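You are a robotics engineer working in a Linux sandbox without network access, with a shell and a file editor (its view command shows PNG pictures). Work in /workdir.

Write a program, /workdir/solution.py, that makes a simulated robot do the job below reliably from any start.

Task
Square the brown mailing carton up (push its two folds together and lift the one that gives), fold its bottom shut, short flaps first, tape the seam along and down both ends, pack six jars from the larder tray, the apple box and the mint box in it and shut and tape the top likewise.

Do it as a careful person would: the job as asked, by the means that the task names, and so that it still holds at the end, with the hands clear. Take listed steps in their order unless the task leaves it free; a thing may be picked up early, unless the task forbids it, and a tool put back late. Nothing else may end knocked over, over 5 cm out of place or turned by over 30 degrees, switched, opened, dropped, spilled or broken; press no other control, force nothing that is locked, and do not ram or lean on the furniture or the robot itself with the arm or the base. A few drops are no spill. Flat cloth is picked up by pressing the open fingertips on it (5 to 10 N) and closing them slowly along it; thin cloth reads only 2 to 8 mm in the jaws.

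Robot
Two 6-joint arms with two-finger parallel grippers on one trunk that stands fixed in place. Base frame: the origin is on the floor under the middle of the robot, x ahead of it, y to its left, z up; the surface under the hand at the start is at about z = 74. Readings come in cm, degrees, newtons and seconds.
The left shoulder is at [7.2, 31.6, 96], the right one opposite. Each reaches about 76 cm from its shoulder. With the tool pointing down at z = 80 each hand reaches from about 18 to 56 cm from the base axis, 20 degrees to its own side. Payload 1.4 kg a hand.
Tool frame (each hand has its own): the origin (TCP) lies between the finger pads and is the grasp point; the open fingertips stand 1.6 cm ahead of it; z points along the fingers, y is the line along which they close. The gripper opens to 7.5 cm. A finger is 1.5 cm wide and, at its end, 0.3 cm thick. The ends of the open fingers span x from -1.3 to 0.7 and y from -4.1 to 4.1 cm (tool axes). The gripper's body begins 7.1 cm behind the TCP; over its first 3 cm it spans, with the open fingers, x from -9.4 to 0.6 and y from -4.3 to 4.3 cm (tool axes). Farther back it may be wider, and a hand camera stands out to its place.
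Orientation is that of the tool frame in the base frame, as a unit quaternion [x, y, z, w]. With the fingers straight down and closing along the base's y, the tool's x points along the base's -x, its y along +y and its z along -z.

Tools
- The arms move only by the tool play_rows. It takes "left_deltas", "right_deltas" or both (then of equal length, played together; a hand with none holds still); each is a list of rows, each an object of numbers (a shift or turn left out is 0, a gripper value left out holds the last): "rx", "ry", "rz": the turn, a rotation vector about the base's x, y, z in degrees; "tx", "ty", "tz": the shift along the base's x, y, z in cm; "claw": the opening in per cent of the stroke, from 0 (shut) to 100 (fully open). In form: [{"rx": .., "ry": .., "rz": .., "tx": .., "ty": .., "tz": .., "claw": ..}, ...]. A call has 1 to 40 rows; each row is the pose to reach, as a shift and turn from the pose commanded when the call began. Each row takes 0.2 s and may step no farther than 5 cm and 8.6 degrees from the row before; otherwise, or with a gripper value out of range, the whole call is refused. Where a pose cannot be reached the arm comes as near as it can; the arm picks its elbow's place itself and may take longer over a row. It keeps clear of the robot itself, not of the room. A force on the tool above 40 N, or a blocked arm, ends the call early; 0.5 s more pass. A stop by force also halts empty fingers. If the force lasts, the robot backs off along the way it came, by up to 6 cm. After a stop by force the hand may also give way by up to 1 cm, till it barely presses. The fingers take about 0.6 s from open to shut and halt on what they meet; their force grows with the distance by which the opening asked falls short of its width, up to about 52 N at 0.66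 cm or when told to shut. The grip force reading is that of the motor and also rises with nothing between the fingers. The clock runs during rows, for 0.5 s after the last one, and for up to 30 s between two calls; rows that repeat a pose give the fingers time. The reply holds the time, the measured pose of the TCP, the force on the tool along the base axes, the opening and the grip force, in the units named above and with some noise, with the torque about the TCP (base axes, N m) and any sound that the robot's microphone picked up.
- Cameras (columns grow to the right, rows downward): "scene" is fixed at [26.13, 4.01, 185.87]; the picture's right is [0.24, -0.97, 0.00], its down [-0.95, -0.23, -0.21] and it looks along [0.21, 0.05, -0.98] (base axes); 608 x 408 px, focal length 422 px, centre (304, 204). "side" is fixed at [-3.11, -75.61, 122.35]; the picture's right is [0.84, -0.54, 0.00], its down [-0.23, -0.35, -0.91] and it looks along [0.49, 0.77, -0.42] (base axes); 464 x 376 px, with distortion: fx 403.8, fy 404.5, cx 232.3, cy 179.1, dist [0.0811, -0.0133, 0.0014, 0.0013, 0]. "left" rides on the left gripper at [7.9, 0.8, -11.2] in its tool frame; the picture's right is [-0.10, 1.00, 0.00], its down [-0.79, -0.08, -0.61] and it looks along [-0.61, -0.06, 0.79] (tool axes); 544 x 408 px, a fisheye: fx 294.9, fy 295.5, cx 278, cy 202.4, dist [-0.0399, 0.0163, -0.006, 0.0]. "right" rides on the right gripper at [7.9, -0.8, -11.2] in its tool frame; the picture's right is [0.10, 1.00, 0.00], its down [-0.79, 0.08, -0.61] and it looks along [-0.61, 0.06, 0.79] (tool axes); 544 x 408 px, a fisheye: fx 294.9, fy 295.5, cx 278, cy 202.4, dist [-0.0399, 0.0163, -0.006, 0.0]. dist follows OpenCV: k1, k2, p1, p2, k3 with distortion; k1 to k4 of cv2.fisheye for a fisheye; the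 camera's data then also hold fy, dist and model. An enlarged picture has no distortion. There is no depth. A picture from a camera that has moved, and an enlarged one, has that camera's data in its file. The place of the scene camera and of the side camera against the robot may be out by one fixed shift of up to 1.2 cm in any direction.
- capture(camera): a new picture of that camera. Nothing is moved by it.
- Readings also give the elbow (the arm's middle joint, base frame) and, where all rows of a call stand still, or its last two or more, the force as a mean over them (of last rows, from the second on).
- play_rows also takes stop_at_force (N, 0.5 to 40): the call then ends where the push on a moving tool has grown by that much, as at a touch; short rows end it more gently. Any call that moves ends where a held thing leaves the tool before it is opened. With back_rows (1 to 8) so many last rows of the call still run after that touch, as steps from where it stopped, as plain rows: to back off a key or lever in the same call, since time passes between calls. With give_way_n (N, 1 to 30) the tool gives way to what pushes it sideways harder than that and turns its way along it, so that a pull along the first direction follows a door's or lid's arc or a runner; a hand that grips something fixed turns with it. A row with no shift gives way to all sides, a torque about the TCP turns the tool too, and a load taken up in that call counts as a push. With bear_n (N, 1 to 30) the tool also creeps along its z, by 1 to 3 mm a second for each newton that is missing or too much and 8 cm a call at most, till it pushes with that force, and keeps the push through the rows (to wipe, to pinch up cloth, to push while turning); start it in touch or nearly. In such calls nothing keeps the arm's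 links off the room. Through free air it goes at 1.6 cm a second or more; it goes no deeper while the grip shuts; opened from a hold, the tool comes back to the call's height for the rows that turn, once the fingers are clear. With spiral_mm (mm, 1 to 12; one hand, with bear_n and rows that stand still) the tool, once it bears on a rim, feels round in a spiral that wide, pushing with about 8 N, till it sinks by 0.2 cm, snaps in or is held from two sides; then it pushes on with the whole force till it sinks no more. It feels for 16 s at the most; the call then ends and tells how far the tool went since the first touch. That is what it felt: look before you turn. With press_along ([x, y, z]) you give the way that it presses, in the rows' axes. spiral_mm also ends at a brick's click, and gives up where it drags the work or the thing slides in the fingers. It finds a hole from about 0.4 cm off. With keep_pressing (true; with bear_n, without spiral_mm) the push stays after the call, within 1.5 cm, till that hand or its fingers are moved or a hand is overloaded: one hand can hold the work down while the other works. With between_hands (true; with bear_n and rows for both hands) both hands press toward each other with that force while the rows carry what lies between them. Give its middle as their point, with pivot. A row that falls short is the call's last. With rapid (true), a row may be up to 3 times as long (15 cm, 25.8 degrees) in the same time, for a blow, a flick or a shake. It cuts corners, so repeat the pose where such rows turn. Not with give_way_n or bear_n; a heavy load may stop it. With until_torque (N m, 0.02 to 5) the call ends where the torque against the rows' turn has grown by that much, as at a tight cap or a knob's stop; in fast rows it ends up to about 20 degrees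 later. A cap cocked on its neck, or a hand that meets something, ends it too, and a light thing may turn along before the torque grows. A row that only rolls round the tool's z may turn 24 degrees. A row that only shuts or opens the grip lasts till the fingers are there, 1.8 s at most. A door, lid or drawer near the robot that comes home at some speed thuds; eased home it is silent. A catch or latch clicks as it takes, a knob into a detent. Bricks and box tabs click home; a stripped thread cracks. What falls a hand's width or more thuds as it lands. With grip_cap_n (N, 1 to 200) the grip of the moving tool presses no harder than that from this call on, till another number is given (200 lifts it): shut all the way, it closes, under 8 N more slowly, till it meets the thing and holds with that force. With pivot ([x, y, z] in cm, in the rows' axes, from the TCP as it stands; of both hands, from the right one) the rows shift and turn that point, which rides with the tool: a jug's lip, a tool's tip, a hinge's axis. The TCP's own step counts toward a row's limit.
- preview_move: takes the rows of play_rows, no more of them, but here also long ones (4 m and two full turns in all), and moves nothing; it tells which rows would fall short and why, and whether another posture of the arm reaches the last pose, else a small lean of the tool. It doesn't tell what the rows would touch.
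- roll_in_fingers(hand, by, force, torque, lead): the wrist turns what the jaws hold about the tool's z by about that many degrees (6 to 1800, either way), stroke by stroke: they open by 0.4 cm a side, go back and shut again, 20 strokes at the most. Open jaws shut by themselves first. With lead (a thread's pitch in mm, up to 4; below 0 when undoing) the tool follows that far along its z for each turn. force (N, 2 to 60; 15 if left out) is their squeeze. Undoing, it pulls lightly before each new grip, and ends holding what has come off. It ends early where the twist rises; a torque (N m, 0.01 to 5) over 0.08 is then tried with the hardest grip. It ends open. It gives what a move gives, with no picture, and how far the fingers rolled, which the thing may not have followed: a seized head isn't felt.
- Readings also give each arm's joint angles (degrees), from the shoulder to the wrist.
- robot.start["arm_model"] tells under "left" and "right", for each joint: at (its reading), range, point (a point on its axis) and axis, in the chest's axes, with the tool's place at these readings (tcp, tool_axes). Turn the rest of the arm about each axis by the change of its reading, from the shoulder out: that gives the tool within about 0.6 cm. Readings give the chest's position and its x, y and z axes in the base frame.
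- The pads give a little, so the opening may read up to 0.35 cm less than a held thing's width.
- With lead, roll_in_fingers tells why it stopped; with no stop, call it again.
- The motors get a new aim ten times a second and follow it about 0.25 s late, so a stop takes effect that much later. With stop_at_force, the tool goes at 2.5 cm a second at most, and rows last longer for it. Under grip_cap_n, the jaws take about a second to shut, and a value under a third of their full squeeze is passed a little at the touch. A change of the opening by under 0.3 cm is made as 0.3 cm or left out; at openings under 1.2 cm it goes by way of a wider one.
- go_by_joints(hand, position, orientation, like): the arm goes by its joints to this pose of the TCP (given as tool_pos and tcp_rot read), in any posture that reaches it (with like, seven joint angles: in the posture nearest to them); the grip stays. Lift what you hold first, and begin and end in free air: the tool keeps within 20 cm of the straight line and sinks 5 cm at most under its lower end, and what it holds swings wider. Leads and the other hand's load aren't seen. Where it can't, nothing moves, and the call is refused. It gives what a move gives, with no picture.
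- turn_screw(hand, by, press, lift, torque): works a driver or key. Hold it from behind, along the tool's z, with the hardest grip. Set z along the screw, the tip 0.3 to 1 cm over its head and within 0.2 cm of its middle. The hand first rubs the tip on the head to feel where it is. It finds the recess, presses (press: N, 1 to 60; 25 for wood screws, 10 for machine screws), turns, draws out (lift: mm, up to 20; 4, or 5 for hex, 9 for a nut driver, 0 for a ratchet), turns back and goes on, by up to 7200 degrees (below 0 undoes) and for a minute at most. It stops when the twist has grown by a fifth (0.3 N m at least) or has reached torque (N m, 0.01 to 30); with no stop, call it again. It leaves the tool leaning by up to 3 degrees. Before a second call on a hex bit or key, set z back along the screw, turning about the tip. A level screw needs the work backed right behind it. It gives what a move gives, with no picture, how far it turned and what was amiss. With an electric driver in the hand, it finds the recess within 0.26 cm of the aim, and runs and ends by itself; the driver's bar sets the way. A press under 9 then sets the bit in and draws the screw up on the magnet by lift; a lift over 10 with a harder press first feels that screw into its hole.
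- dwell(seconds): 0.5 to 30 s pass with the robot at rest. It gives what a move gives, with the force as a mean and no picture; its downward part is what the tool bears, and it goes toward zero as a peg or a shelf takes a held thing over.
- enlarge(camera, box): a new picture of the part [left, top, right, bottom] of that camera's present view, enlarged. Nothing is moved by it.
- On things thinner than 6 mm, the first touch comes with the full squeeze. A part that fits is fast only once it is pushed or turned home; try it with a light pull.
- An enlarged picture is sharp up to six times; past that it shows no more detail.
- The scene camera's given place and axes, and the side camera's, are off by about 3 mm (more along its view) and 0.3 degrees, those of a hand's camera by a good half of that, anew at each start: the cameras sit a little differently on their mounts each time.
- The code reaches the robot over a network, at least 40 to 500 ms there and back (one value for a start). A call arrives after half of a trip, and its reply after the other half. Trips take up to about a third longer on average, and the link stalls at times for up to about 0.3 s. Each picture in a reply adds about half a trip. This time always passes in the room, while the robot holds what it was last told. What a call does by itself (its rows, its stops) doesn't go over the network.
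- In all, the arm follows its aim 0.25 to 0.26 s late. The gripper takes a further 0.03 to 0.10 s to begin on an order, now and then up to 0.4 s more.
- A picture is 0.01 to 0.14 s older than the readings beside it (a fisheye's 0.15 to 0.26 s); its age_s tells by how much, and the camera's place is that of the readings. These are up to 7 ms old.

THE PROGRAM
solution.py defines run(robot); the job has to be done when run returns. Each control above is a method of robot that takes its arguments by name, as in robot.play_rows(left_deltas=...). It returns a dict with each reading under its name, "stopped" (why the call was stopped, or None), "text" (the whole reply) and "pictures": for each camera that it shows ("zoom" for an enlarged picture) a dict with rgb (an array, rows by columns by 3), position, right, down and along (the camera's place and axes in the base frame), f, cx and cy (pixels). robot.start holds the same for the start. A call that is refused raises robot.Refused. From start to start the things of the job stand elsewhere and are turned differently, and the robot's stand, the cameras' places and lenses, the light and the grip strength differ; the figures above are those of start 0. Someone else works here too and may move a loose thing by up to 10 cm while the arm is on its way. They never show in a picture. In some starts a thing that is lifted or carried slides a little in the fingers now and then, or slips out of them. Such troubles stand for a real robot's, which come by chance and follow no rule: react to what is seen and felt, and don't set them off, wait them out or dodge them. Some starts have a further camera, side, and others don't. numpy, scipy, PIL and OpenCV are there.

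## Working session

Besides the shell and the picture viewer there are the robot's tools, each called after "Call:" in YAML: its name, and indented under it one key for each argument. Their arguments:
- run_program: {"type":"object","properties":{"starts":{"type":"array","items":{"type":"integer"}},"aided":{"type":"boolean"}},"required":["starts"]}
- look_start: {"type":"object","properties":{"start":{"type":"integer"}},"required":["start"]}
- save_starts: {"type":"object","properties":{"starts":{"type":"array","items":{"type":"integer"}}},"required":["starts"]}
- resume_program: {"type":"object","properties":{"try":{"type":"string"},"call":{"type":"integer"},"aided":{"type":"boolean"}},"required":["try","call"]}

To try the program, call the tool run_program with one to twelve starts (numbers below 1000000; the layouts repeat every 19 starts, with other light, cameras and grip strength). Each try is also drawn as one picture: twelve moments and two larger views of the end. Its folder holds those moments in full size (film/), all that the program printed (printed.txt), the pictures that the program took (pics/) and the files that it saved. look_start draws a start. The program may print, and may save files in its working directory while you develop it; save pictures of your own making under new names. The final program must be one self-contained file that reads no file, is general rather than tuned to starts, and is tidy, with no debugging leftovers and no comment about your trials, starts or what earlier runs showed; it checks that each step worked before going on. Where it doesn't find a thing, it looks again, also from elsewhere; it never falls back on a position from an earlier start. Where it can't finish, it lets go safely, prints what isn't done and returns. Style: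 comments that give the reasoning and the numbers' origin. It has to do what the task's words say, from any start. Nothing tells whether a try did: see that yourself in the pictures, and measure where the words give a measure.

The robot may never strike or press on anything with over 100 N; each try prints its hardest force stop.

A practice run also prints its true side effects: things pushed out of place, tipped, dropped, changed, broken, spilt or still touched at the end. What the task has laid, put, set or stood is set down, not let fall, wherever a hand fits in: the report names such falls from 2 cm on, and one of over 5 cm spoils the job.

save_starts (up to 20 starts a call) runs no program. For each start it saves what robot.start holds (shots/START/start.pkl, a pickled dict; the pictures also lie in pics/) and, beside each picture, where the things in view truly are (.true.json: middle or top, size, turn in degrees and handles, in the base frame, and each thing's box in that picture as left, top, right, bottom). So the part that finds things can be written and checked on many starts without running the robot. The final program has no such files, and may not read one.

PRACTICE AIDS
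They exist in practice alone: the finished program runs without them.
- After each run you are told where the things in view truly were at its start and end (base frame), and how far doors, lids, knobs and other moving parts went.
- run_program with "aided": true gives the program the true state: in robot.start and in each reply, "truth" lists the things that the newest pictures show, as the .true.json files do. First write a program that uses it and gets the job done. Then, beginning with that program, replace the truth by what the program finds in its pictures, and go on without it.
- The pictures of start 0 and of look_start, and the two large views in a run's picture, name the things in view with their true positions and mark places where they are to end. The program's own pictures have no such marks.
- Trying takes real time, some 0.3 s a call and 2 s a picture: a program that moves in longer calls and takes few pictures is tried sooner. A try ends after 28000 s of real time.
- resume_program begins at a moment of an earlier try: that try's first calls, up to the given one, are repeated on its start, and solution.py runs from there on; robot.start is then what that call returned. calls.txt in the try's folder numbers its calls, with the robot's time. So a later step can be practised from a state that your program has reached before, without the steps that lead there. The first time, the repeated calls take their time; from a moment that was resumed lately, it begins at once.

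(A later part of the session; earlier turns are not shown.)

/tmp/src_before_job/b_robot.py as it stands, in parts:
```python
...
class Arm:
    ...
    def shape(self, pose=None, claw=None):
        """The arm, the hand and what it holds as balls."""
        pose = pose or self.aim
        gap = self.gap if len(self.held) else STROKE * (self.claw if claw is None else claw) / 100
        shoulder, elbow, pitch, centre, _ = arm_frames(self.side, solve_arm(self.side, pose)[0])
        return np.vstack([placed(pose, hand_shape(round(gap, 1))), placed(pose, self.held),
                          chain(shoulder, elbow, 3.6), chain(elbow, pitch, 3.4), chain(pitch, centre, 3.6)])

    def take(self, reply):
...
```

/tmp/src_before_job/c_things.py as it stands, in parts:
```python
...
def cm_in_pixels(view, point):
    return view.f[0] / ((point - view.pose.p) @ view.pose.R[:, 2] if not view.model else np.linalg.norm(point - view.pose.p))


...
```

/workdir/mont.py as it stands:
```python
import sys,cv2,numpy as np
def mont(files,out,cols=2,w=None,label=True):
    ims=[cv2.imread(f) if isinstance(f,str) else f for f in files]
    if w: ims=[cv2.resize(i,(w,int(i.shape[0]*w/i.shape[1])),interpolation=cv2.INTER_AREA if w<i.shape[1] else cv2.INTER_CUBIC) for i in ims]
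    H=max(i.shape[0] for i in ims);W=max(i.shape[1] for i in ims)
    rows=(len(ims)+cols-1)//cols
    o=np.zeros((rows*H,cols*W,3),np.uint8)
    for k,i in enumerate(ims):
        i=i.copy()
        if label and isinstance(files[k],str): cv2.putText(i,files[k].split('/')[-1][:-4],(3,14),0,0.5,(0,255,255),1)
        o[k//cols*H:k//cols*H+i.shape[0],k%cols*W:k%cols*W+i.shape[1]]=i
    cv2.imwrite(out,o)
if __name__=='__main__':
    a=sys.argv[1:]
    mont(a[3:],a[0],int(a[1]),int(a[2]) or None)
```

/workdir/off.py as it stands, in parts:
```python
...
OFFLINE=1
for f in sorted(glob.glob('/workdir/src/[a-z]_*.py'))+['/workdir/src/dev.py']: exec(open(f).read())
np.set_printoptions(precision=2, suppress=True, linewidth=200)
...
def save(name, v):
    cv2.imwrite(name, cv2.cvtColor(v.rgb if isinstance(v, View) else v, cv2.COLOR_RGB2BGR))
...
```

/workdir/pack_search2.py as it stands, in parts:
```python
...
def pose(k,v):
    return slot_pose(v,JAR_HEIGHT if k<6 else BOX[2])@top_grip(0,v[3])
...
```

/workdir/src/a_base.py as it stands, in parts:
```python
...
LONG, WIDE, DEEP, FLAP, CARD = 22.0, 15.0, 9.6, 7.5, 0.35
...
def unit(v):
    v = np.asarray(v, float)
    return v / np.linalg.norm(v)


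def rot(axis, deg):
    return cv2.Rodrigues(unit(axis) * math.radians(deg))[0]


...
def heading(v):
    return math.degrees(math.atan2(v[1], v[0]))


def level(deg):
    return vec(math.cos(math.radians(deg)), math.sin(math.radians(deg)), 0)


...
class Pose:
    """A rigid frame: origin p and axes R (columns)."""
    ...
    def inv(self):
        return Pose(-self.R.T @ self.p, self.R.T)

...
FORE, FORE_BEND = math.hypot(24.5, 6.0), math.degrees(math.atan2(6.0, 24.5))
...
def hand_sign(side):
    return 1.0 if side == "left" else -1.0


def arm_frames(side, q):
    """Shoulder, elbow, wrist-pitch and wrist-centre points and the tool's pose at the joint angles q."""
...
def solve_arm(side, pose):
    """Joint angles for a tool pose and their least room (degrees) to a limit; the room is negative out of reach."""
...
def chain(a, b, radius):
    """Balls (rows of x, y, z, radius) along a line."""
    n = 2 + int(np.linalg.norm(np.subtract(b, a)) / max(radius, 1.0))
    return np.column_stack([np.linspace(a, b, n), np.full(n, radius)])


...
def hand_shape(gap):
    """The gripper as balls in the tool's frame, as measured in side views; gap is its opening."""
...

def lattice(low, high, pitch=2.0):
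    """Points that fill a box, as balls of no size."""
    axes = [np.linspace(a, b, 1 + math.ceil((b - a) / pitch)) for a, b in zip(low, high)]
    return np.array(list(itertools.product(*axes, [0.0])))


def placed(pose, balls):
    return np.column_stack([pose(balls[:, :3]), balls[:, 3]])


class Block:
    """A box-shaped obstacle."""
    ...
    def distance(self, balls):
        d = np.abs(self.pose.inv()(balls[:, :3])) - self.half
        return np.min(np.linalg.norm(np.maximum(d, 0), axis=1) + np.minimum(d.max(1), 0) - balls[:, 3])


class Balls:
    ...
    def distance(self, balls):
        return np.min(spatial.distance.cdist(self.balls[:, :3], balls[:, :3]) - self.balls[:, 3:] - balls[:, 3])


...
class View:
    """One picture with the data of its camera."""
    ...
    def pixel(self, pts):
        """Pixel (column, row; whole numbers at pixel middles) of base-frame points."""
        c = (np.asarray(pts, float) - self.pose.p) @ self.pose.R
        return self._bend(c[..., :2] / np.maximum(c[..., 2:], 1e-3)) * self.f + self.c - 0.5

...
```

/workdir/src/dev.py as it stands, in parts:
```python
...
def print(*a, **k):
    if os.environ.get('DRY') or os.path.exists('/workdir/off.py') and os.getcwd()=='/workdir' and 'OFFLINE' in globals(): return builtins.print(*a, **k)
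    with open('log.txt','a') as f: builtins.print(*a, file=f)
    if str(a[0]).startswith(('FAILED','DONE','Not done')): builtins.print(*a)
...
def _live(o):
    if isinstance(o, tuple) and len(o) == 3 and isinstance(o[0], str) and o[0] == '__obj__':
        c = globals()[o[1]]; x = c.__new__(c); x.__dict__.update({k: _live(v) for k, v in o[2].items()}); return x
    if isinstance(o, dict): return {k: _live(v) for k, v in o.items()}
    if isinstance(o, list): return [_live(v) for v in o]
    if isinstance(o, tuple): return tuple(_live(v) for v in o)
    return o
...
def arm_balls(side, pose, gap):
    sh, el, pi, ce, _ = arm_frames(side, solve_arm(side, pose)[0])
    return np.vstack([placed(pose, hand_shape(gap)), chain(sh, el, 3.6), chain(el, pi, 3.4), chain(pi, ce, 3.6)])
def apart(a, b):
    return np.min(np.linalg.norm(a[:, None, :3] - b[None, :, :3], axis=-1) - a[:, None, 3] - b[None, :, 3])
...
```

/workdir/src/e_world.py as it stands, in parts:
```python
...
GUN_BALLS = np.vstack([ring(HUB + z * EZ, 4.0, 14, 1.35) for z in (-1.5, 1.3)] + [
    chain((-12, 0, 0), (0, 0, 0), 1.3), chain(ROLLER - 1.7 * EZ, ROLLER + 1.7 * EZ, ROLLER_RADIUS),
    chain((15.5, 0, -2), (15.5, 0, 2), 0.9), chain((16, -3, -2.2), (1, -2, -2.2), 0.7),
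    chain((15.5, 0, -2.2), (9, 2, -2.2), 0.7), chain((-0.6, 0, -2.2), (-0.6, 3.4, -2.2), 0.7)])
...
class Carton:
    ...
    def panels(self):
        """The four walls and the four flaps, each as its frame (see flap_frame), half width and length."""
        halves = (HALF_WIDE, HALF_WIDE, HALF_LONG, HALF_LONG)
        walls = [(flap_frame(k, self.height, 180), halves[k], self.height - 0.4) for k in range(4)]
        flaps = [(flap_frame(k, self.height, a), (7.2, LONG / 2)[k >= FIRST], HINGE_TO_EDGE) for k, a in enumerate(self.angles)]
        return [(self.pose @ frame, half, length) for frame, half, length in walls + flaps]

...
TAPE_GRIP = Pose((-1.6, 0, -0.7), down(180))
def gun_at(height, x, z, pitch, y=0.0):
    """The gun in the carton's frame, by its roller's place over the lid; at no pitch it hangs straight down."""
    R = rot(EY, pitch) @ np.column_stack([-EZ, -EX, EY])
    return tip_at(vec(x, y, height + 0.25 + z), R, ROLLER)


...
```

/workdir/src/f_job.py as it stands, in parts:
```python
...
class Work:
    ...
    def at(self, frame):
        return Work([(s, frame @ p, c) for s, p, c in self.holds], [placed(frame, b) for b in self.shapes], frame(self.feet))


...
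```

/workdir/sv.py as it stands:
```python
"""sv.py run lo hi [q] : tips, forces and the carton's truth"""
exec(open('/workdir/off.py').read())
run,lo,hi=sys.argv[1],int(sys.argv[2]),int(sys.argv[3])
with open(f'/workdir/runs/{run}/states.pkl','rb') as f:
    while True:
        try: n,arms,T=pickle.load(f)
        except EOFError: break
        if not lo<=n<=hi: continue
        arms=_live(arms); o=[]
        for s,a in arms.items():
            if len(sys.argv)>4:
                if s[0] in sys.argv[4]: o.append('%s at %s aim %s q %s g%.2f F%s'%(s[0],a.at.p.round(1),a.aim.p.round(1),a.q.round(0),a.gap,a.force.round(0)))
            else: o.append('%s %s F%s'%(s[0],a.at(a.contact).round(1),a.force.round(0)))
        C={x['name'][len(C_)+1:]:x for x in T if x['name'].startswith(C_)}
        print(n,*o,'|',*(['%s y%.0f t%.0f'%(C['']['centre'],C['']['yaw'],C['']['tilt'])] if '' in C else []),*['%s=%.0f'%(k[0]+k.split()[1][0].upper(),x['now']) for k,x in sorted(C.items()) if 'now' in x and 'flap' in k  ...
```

View /workdir/v.png

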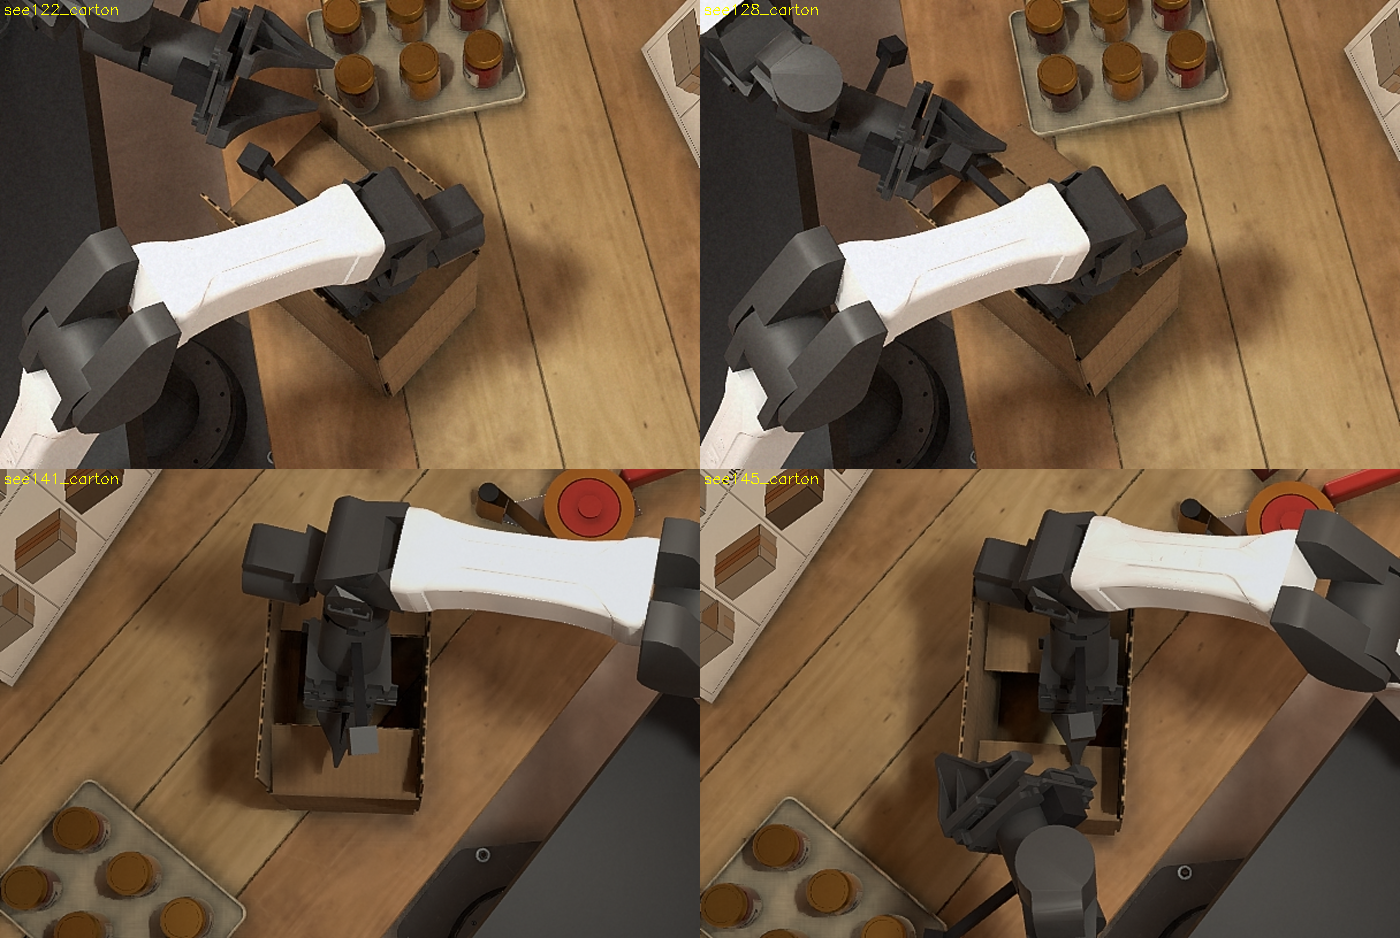

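```bash
cd /workdir && cat >> off.py <<'E'
def loadsee(path):
    D=pickle.load(open(path+'.pkl','rb')); v=View.__new__(View); v.__dict__.update(_live(D['view'])); v.rgb=cv2.imread(path+'.png')[...,::-1].copy()
    return v,{k:_live(x) for k,x in D.items() if k!='view'}
def drawballs(v,img,balls,col):
    m=np.zeros(img.shape[:2],np.uint8)
    for b in balls: cv2.circle(m,tuple(int(round(c*8)) for c in v.pixel(b[:3])),int(8*b[3]*cm_in_pixels(v,b[:3])),1,-1,shift=3)
    cv2.drawContours(img,cv2.findContours(m,cv2.RETR_LIST,cv2.CHAIN_APPROX_NONE)[0],-1,col,1)
E
cat > k.py <<'E'
exec(open('/workdir/off.py').read())
fs=['058_start39/see128_carton','058_start39/see141_carton','058_start2/see145_carton','058_start2/see159_carton']
for i,f in enumerate(fs):
    v,D=loadsee('runs/'+f); img=v.rgb.copy()
    for s,a in D['arms'].items(): drawballs(v,img,a.shape(a.at),(0,255,0) if s=='left' else (255,0,255))
    save('t%d.png'%i,img)
E
python3 k.py; python3 mont.py v.png 2 700 t0.png t1.png t2.png t3.png; for r in 058_start25:157 058_start25:158 058_start25:159 058_start28:170; do python3 sv.py ${r%:*} ${r#*:} ${r#*:} lr | cut -c1-260; done
```

```text
157 l at [42.4  7.2 92. ] aim [42.3  7.2 92.1] q [10. 38. 92. 35. 26. 27.] g0.00 F[ 1. -0. 20.] r at [ 32.2   9.6 108.6] aim [ 32.3   9.7 109.3] q [ 67.   3. 122. -31. 120. -35.] g2.19 F[-0. -4.  0.] | [36.6, -9.8, 86.4] y-52 t90 bB=90 fB=90 lB=90
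158 l at [42.5  7.2 92. ] aim [42.3  7.2 92.1] q [10. 38. 92. 35. 26. 27.] g0.00 F[-0. -1. 20.] r at [ 28.4  15.1 104.6] aim [ 28.2  15.1 104.1] q [ 77.  18. 118. -46. 130. -49.] g2.19 F[ 0. -2. -3.] | [36.9, -9.7, 86.4] y-52 t90 bB=90 fB=90 lB=90
159 l at [42.5  7.2 92. ] aim [42.3  7.2 92.1] q [10. 38. 92. 35. 26. 27.] g0.00 F[-0. -0. 20.] r at [ 28.3  14.7 104.2] aim [ 28.2  14.6 104. ] q [ 77.  18. 120. -46. 130. -49.] g2.19 F[ 0.  0. -4.] | [36.9, -9.7, 86.4] y-52 t90 bB=90 fB=90 lB=90
170 l at [45.8  5.2 92. ] aim [45.7  5.1 92.1] q [11. 41. 88. 28. 28. 37.] g0.00 F[-0. -0. 20.] r at [ 31.5  12.1 105. ] aim [ 31.2  12.4 104.6] q [ 75.  11. 126. -52. 124. -44.] g2.20 F[ 1. -1. -4.] | [40.8, -11.4, 86.4] y-48 t90 bB=90 fB=90 lB=90
```

View /workdir/v.png

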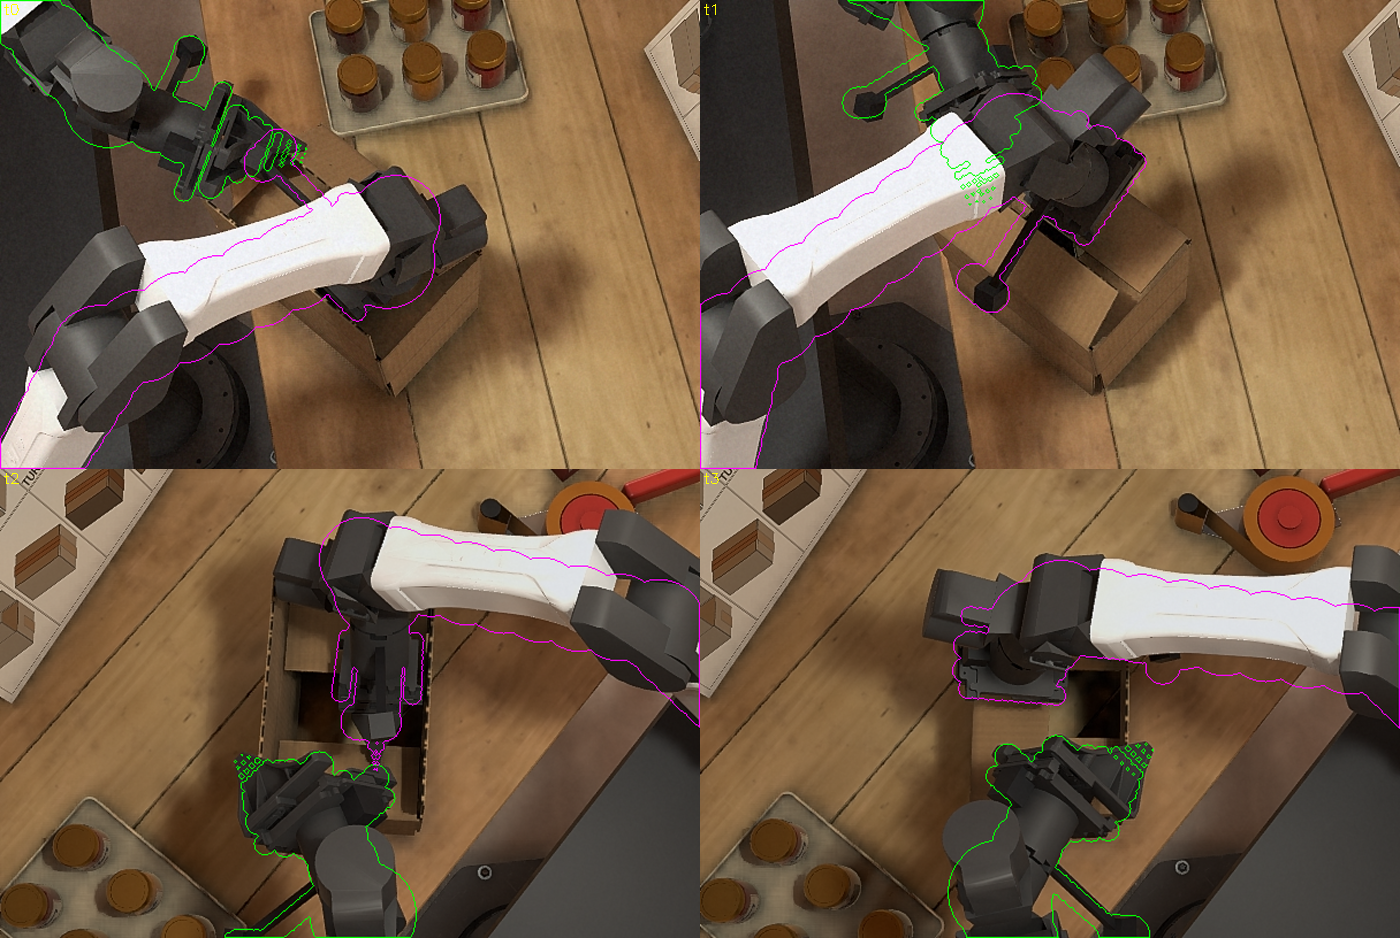

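```bash
cd /workdir && python3 - <<'E'
import re
p='src/a_base.py'; s=open(p).read()
s=s.replace('''def lattice(low''','''def arm_shape(side, pose):
    """The links from the shoulder to the wrist as balls, as measured in pictures; the forearm is cranked at the elbow."""
    q = solve_arm(side, pose)[0]
    shoulder, elbow, pitch, centre, _ = arm_frames(side, q)
    across = level(90 - hand_sign(side) * q[0])
    crank = pitch - 19 * rot(across, FORE_BEND) @ unit(pitch - elbow)
    motor = np.cross(unit(centre - pitch), across)
    return np.vstack([chain(shoulder, elbow, 3.6), chain(crank, pitch, 3.5), chain(pitch, centre + 3 * motor, 3.4),
                      chain(centre + 3 * motor, centre + 6 * motor, 3.4)]
                     + [chain(elbow + s * across, crank + s * across, 3.2) for s in (-2, 2)])


def lattice(low''')
open(p,'w').write(s)
p='src/b_robot.py'; s=open(p).read()
s=s.replace('''        shoulder, elbow, pitch, centre, _ = arm_frames(self.side, solve_arm(self.side, pose)[0])
        return np.vstack([placed(pose, hand_shape(round(gap, 1))), placed(pose, self.held),
                          chain(shoulder, elbow, 3.6), chain(elbow, pitch, 3.4), chain(pitch, centre, 3.6)])
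''','''        return np.vstack([placed(pose, hand_shape(round(gap, 1))), placed(pose, self.held), arm_shape(self.side, pose)])
''')
open(p,'w').write(s)
p='src/dev.py'; s=open(p).read()
s=s.replace('''    sh, el, pi, ce, _ = arm_frames(side, solve_arm(side, pose)[0])
    return np.vstack([placed(pose, hand_shape(gap)), chain(sh, el, 3.6), chain(el, pi, 3.4), chain(pi, ce, 3.6)])''','''    return np.vstack([placed(pose, hand_shape(round(gap,1))), arm_shape(side, pose)])''')
open(p,'w').write(s)
E
cat > k.py <<'E'
exec(open('/workdir/off.py').read())
fs=['058_start39/see128_carton','058_start39/see141_carton','058_start2/see145_carton','058_start2/see177_carton']
fs[3]=sorted(glob.glob('runs/058_start2/see1[7]*_carton.png'))[-1][5:-4]
for i,f in enumerate(fs):
    v,D=loadsee('runs/'+f); img=v.rgb.copy()
    for s,a in D['arms'].items(): drawballs(v,img,a.shape(a.at),(0,255,0) if s=='left' else (255,0,255))
    save('t%d.png'%i,img)
for run,lo,hi in (('058_start25',157,160),('058_start28',169,171),('058_start2',187,190),('058_start39',165,168),('058_start39',124,126),('058_start28',128,130),('055_start28',170,173),('055_start19',158,161)):
  with open('/workdir/runs/%s/states.pkl'%run,'rb') as f:
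    o=[]
    while True:
        try: n,arms,T=pickle.load(f)
        except EOFError: break
        if lo<=n<=hi:
            A=_live(arms); r,l=A['right'],A['left']; a,b=r.shape(r.at),l.shape(l.at)
            d=spatial.distance.cdist(a[:,:3],b[:,:3])-a[:,3:]-b[:,3]; i,j=np.unravel_index(d.argmin(),d.shape)
            o.append('%d: %.1f r%s l%s'%(n,d.min(),r.at.inv()(a[i,:3]).round(0),l.at.inv()(b[j,:3]).round(0)))
    print(run,*o,sep='\n   ')
E
python3 k.py; python3 mont.py v.png 2 700 t0.png t1.png t2.png t3.png
```

```text
058_start25
   157: 3.6 r[18.  3.  1.] l[ 0. -0.  2.]
   158: 2.4 r[-10.   0.  -1.] l[ 23.  -9. -27.]
   159: 2.9 r[-10.   0.  -1.] l[ 23.  -9. -27.]
   160: 3.4 r[-10.   0.  -1.] l[ 23.  -9. -27.]
058_start28
   169: 3.3 r[18.  3.  1.] l[ 0. -0.  2.]
   170: 2.9 r[-10.   0.  -1.] l[ 21. -11. -27.]
   171: 3.3 r[-10.   0.  -1.] l[ 21. -11. -27.]
058_start2
   187: 3.4 r[18.  3.  1.] l[ 0. -0.  2.]
   188: 3.3 r[4. 2. 1.] l[  9.  -1. -13.]
   189: 3.7 r[4. 2. 2.] l[  9.  -1. -13.]
   190: 3.5 r[1. 0. 1.] l[  9.  -1. -13.]
058_start39
   165: 3.1 r[18.  3.  1.] l[ 1. -0.  2.]
   166: 2.8 r[4. 2. 1.] l[  8.  -1. -13.]
   167: 3.1 r[4. 2. 2.] l[  9.  -1. -13.]
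   168: 3.0 r[1. 0. 1.] l[  9.  -1. -13.]
058_start39
   124: 3.3 r[  9.   1. -13.] l[-8.  3. -6.]
   125: 3.2 r[  8.   0. -13.] l[-8.  2. -6.]
   126: 3.6 r[  8.  -1. -13.] l[-8.  2. -6.]
058_start28
   128: 3.5 r[  9.   1. -13.] l[-8.  3. -6.]
   129: 2.8 r[  8.   1. -13.] l[-8.  2. -6.]
   130: 2.8 r[  8.   0. -13.] l[-8.  2. -6.]
055_start28
   170: 2.9 r[-10.   0.  -1.] l[  3. -20. -28.]
   171: 1.0 r[-10.   0.  -1.] l[  6. -21. -27.]
   172: 1.0 r[-10.   0.  -1.] l[ 11. -22. -29.]
   173: 1.9 r[-10.   0.  -1.] l[ 10. -23. -27.]
055_start19
   158: 3.1 r[18.  3.  1.] l[ 0. -0.  2.]
   159: 3.4 r[17. -0.  1.] l[ 0. -0. -0.]
   160: 3.7 r[18.  3.  1.] l[ 1. -0.  2.]
   161: 3.4 r[16. -0.  2.] l[ 0. -0.  2.]
```

View /workdir/v.png

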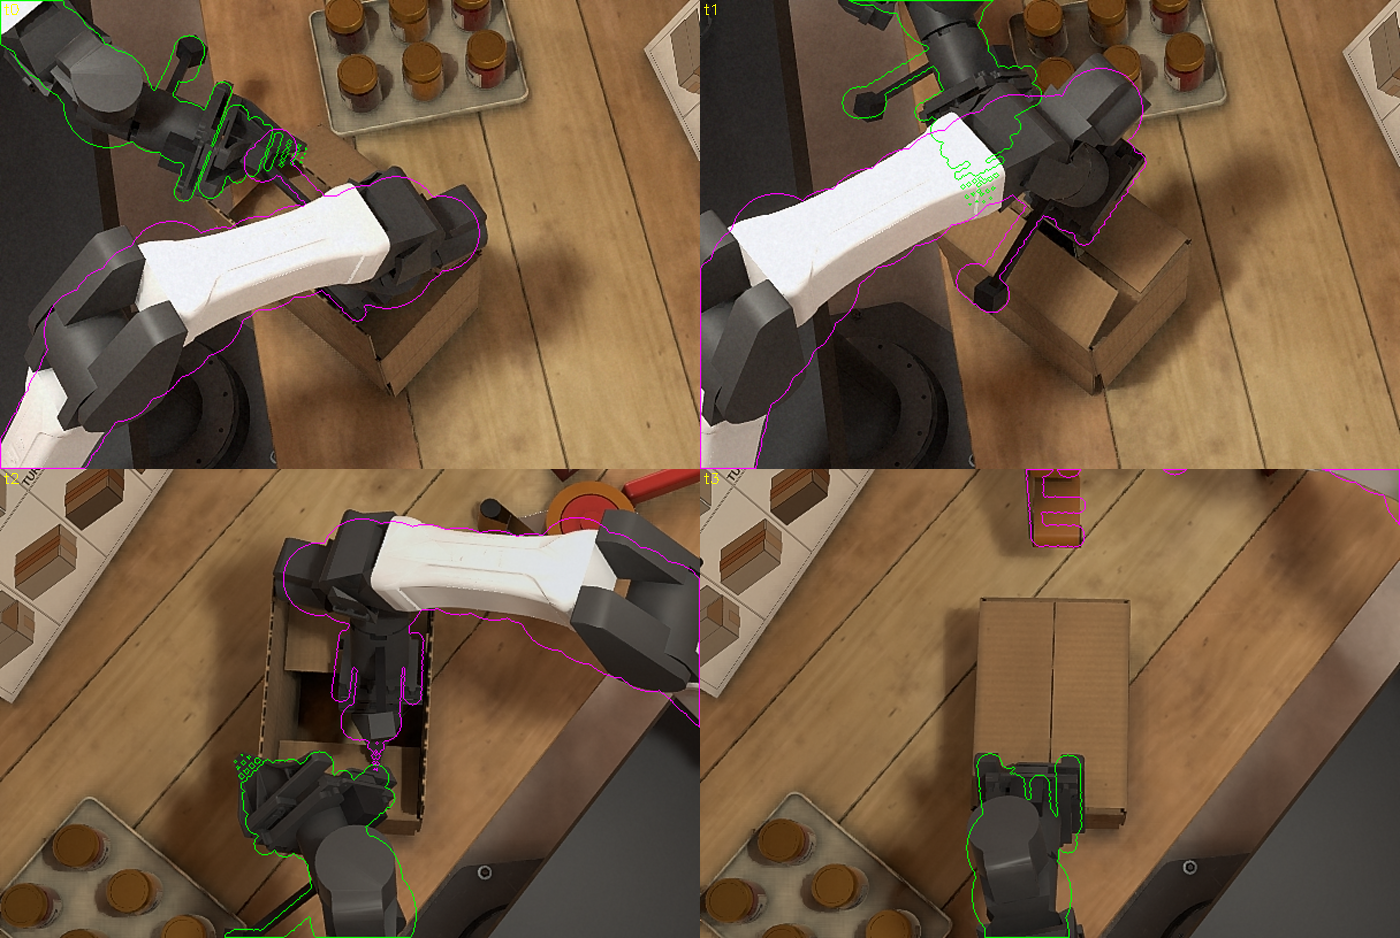

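```bash
cd /workdir && cat > k.py <<'E'
exec(open('/workdir/off.py').read())
def state(run,call):
  with open('/workdir/runs/%s/states.pkl'%run,'rb') as f:
    while True:
        n,arms,T=pickle.load(f)
        if n==call: return _live(arms),T
for run,see in (('058_start39',122),('058_start28',126),('058_start2',145),('058_start25',None),('058_start24',None)):
    fs=sorted(glob.glob('runs/%s/see*_carton.png'%run))
    for f in fs:
        v,D=loadsee(f[:-4]); c=D['guess']
        if c.angles[0]==95 and c.angles[2]<20:
            r=D['arms']['right']; b=arm_shape('right',r.at); h=placed(r.at,hand_shape(0.0)); h=h[hand_shape(0.0)[:,2]<-9]; o=[]
            for a in (0,10,20,30,40,50):
                c.angles[2]=a; fr,hf,ln=c.panels()[6]; B=Block(fr@Pose((0,0,ln/2)),(CARD,2*hf,ln)); o.append('%.1f/%.1f'%(B.distance(b),B.distance(h)))
            print(run,f[-14:-4],c.pose.p[:2].round(0),round(heading(c.pose.R[:,0])),o,r.q.round(0)); break
for run,call in (('058_start25',157),('058_start28',169),('058_start2',187),('058_start39',165),('055_start28',170),('055_start19',158)):
    A,T=state(run,call); fs=[f for f in sorted(glob.glob('runs/%s/see*_carton.png'%run)) if int(f[-14:-11])<call]; c=loadsee(fs[-1][:-4])[1]['guess']
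    l=arm_shape('left',A['left'].at); o=[]
    for s in ((8,1.2,25),(10.1,1.2,36),(10.3,1.5,38),(11.2,1.5,41),(12.2,1.5,44),(13.1,.6,48),(13.1,-1.3,50),(12.55,-3,50),(12.55,-5,50)):
        g=c.pose@gun_at(c.height,*s); o.append(apart(np.vstack([placed(g,GUN_BALLS),A['right'].shape(g@TAPE_GRIP,30)]),l))
    print(run,np.round(o,1))
E
python3 k.py
```

```text
058_start39 122_carton [43. -8.] 128 ['2.2/7.1', '1.3/6.0', '0.8/4.8', '0.8/3.6', '1.4/2.6', '2.4/2.0'] [21. 38. 80. 72. 57. 70.]
058_start28 126_carton [46. -8.] 128 ['2.2/7.1', '1.2/6.0', '0.6/4.9', '0.6/3.7', '1.1/2.7', '2.0/2.0'] [18. 44. 70. 75. 55. 71.]
058_start2 145_carton [43. -7.] 127 ['2.2/7.1', '1.3/5.9', '0.8/4.8', '0.8/3.6', '1.4/2.6', '2.4/2.0'] [21. 34. 87. 66. 56. 73.]
058_start25 115_carton [42. -6.] 126 ['2.3/7.2', '1.4/6.1', '1.0/5.0', '1.0/3.8', '1.6/2.8', '2.5/2.1'] [22. 43. 72. 78. 56. 71.]
058_start24 127_carton [42. -8.] 125 ['2.2/7.0', '1.3/5.9', '0.9/4.8', '0.9/3.6', '1.6/2.6', '2.6/1.9'] [21. 38. 80. 74. 59. 73.]
058_start25 [10.6  5.1  4.4  3.   1.7  1.2  2.3  3.4  4.2]
058_start28 [12.4  6.4  5.7  4.5  3.1  2.1  3.2  4.7  6.3]
058_start2 [11.6  6.1  5.5  4.1  2.9  2.4  3.7  4.7  5.4]
058_start39 [11.5  5.8  5.2  3.8  2.6  2.   3.3  4.7  5.4]
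055_start28 [ 7.7  2.5  1.6  0.5 -0.5 -0.2  1.8  3.2  4.5]
055_start19 [9.1 5.4 5.1 4.3 3.8 4.3 4.9 6.1 6.7]
```

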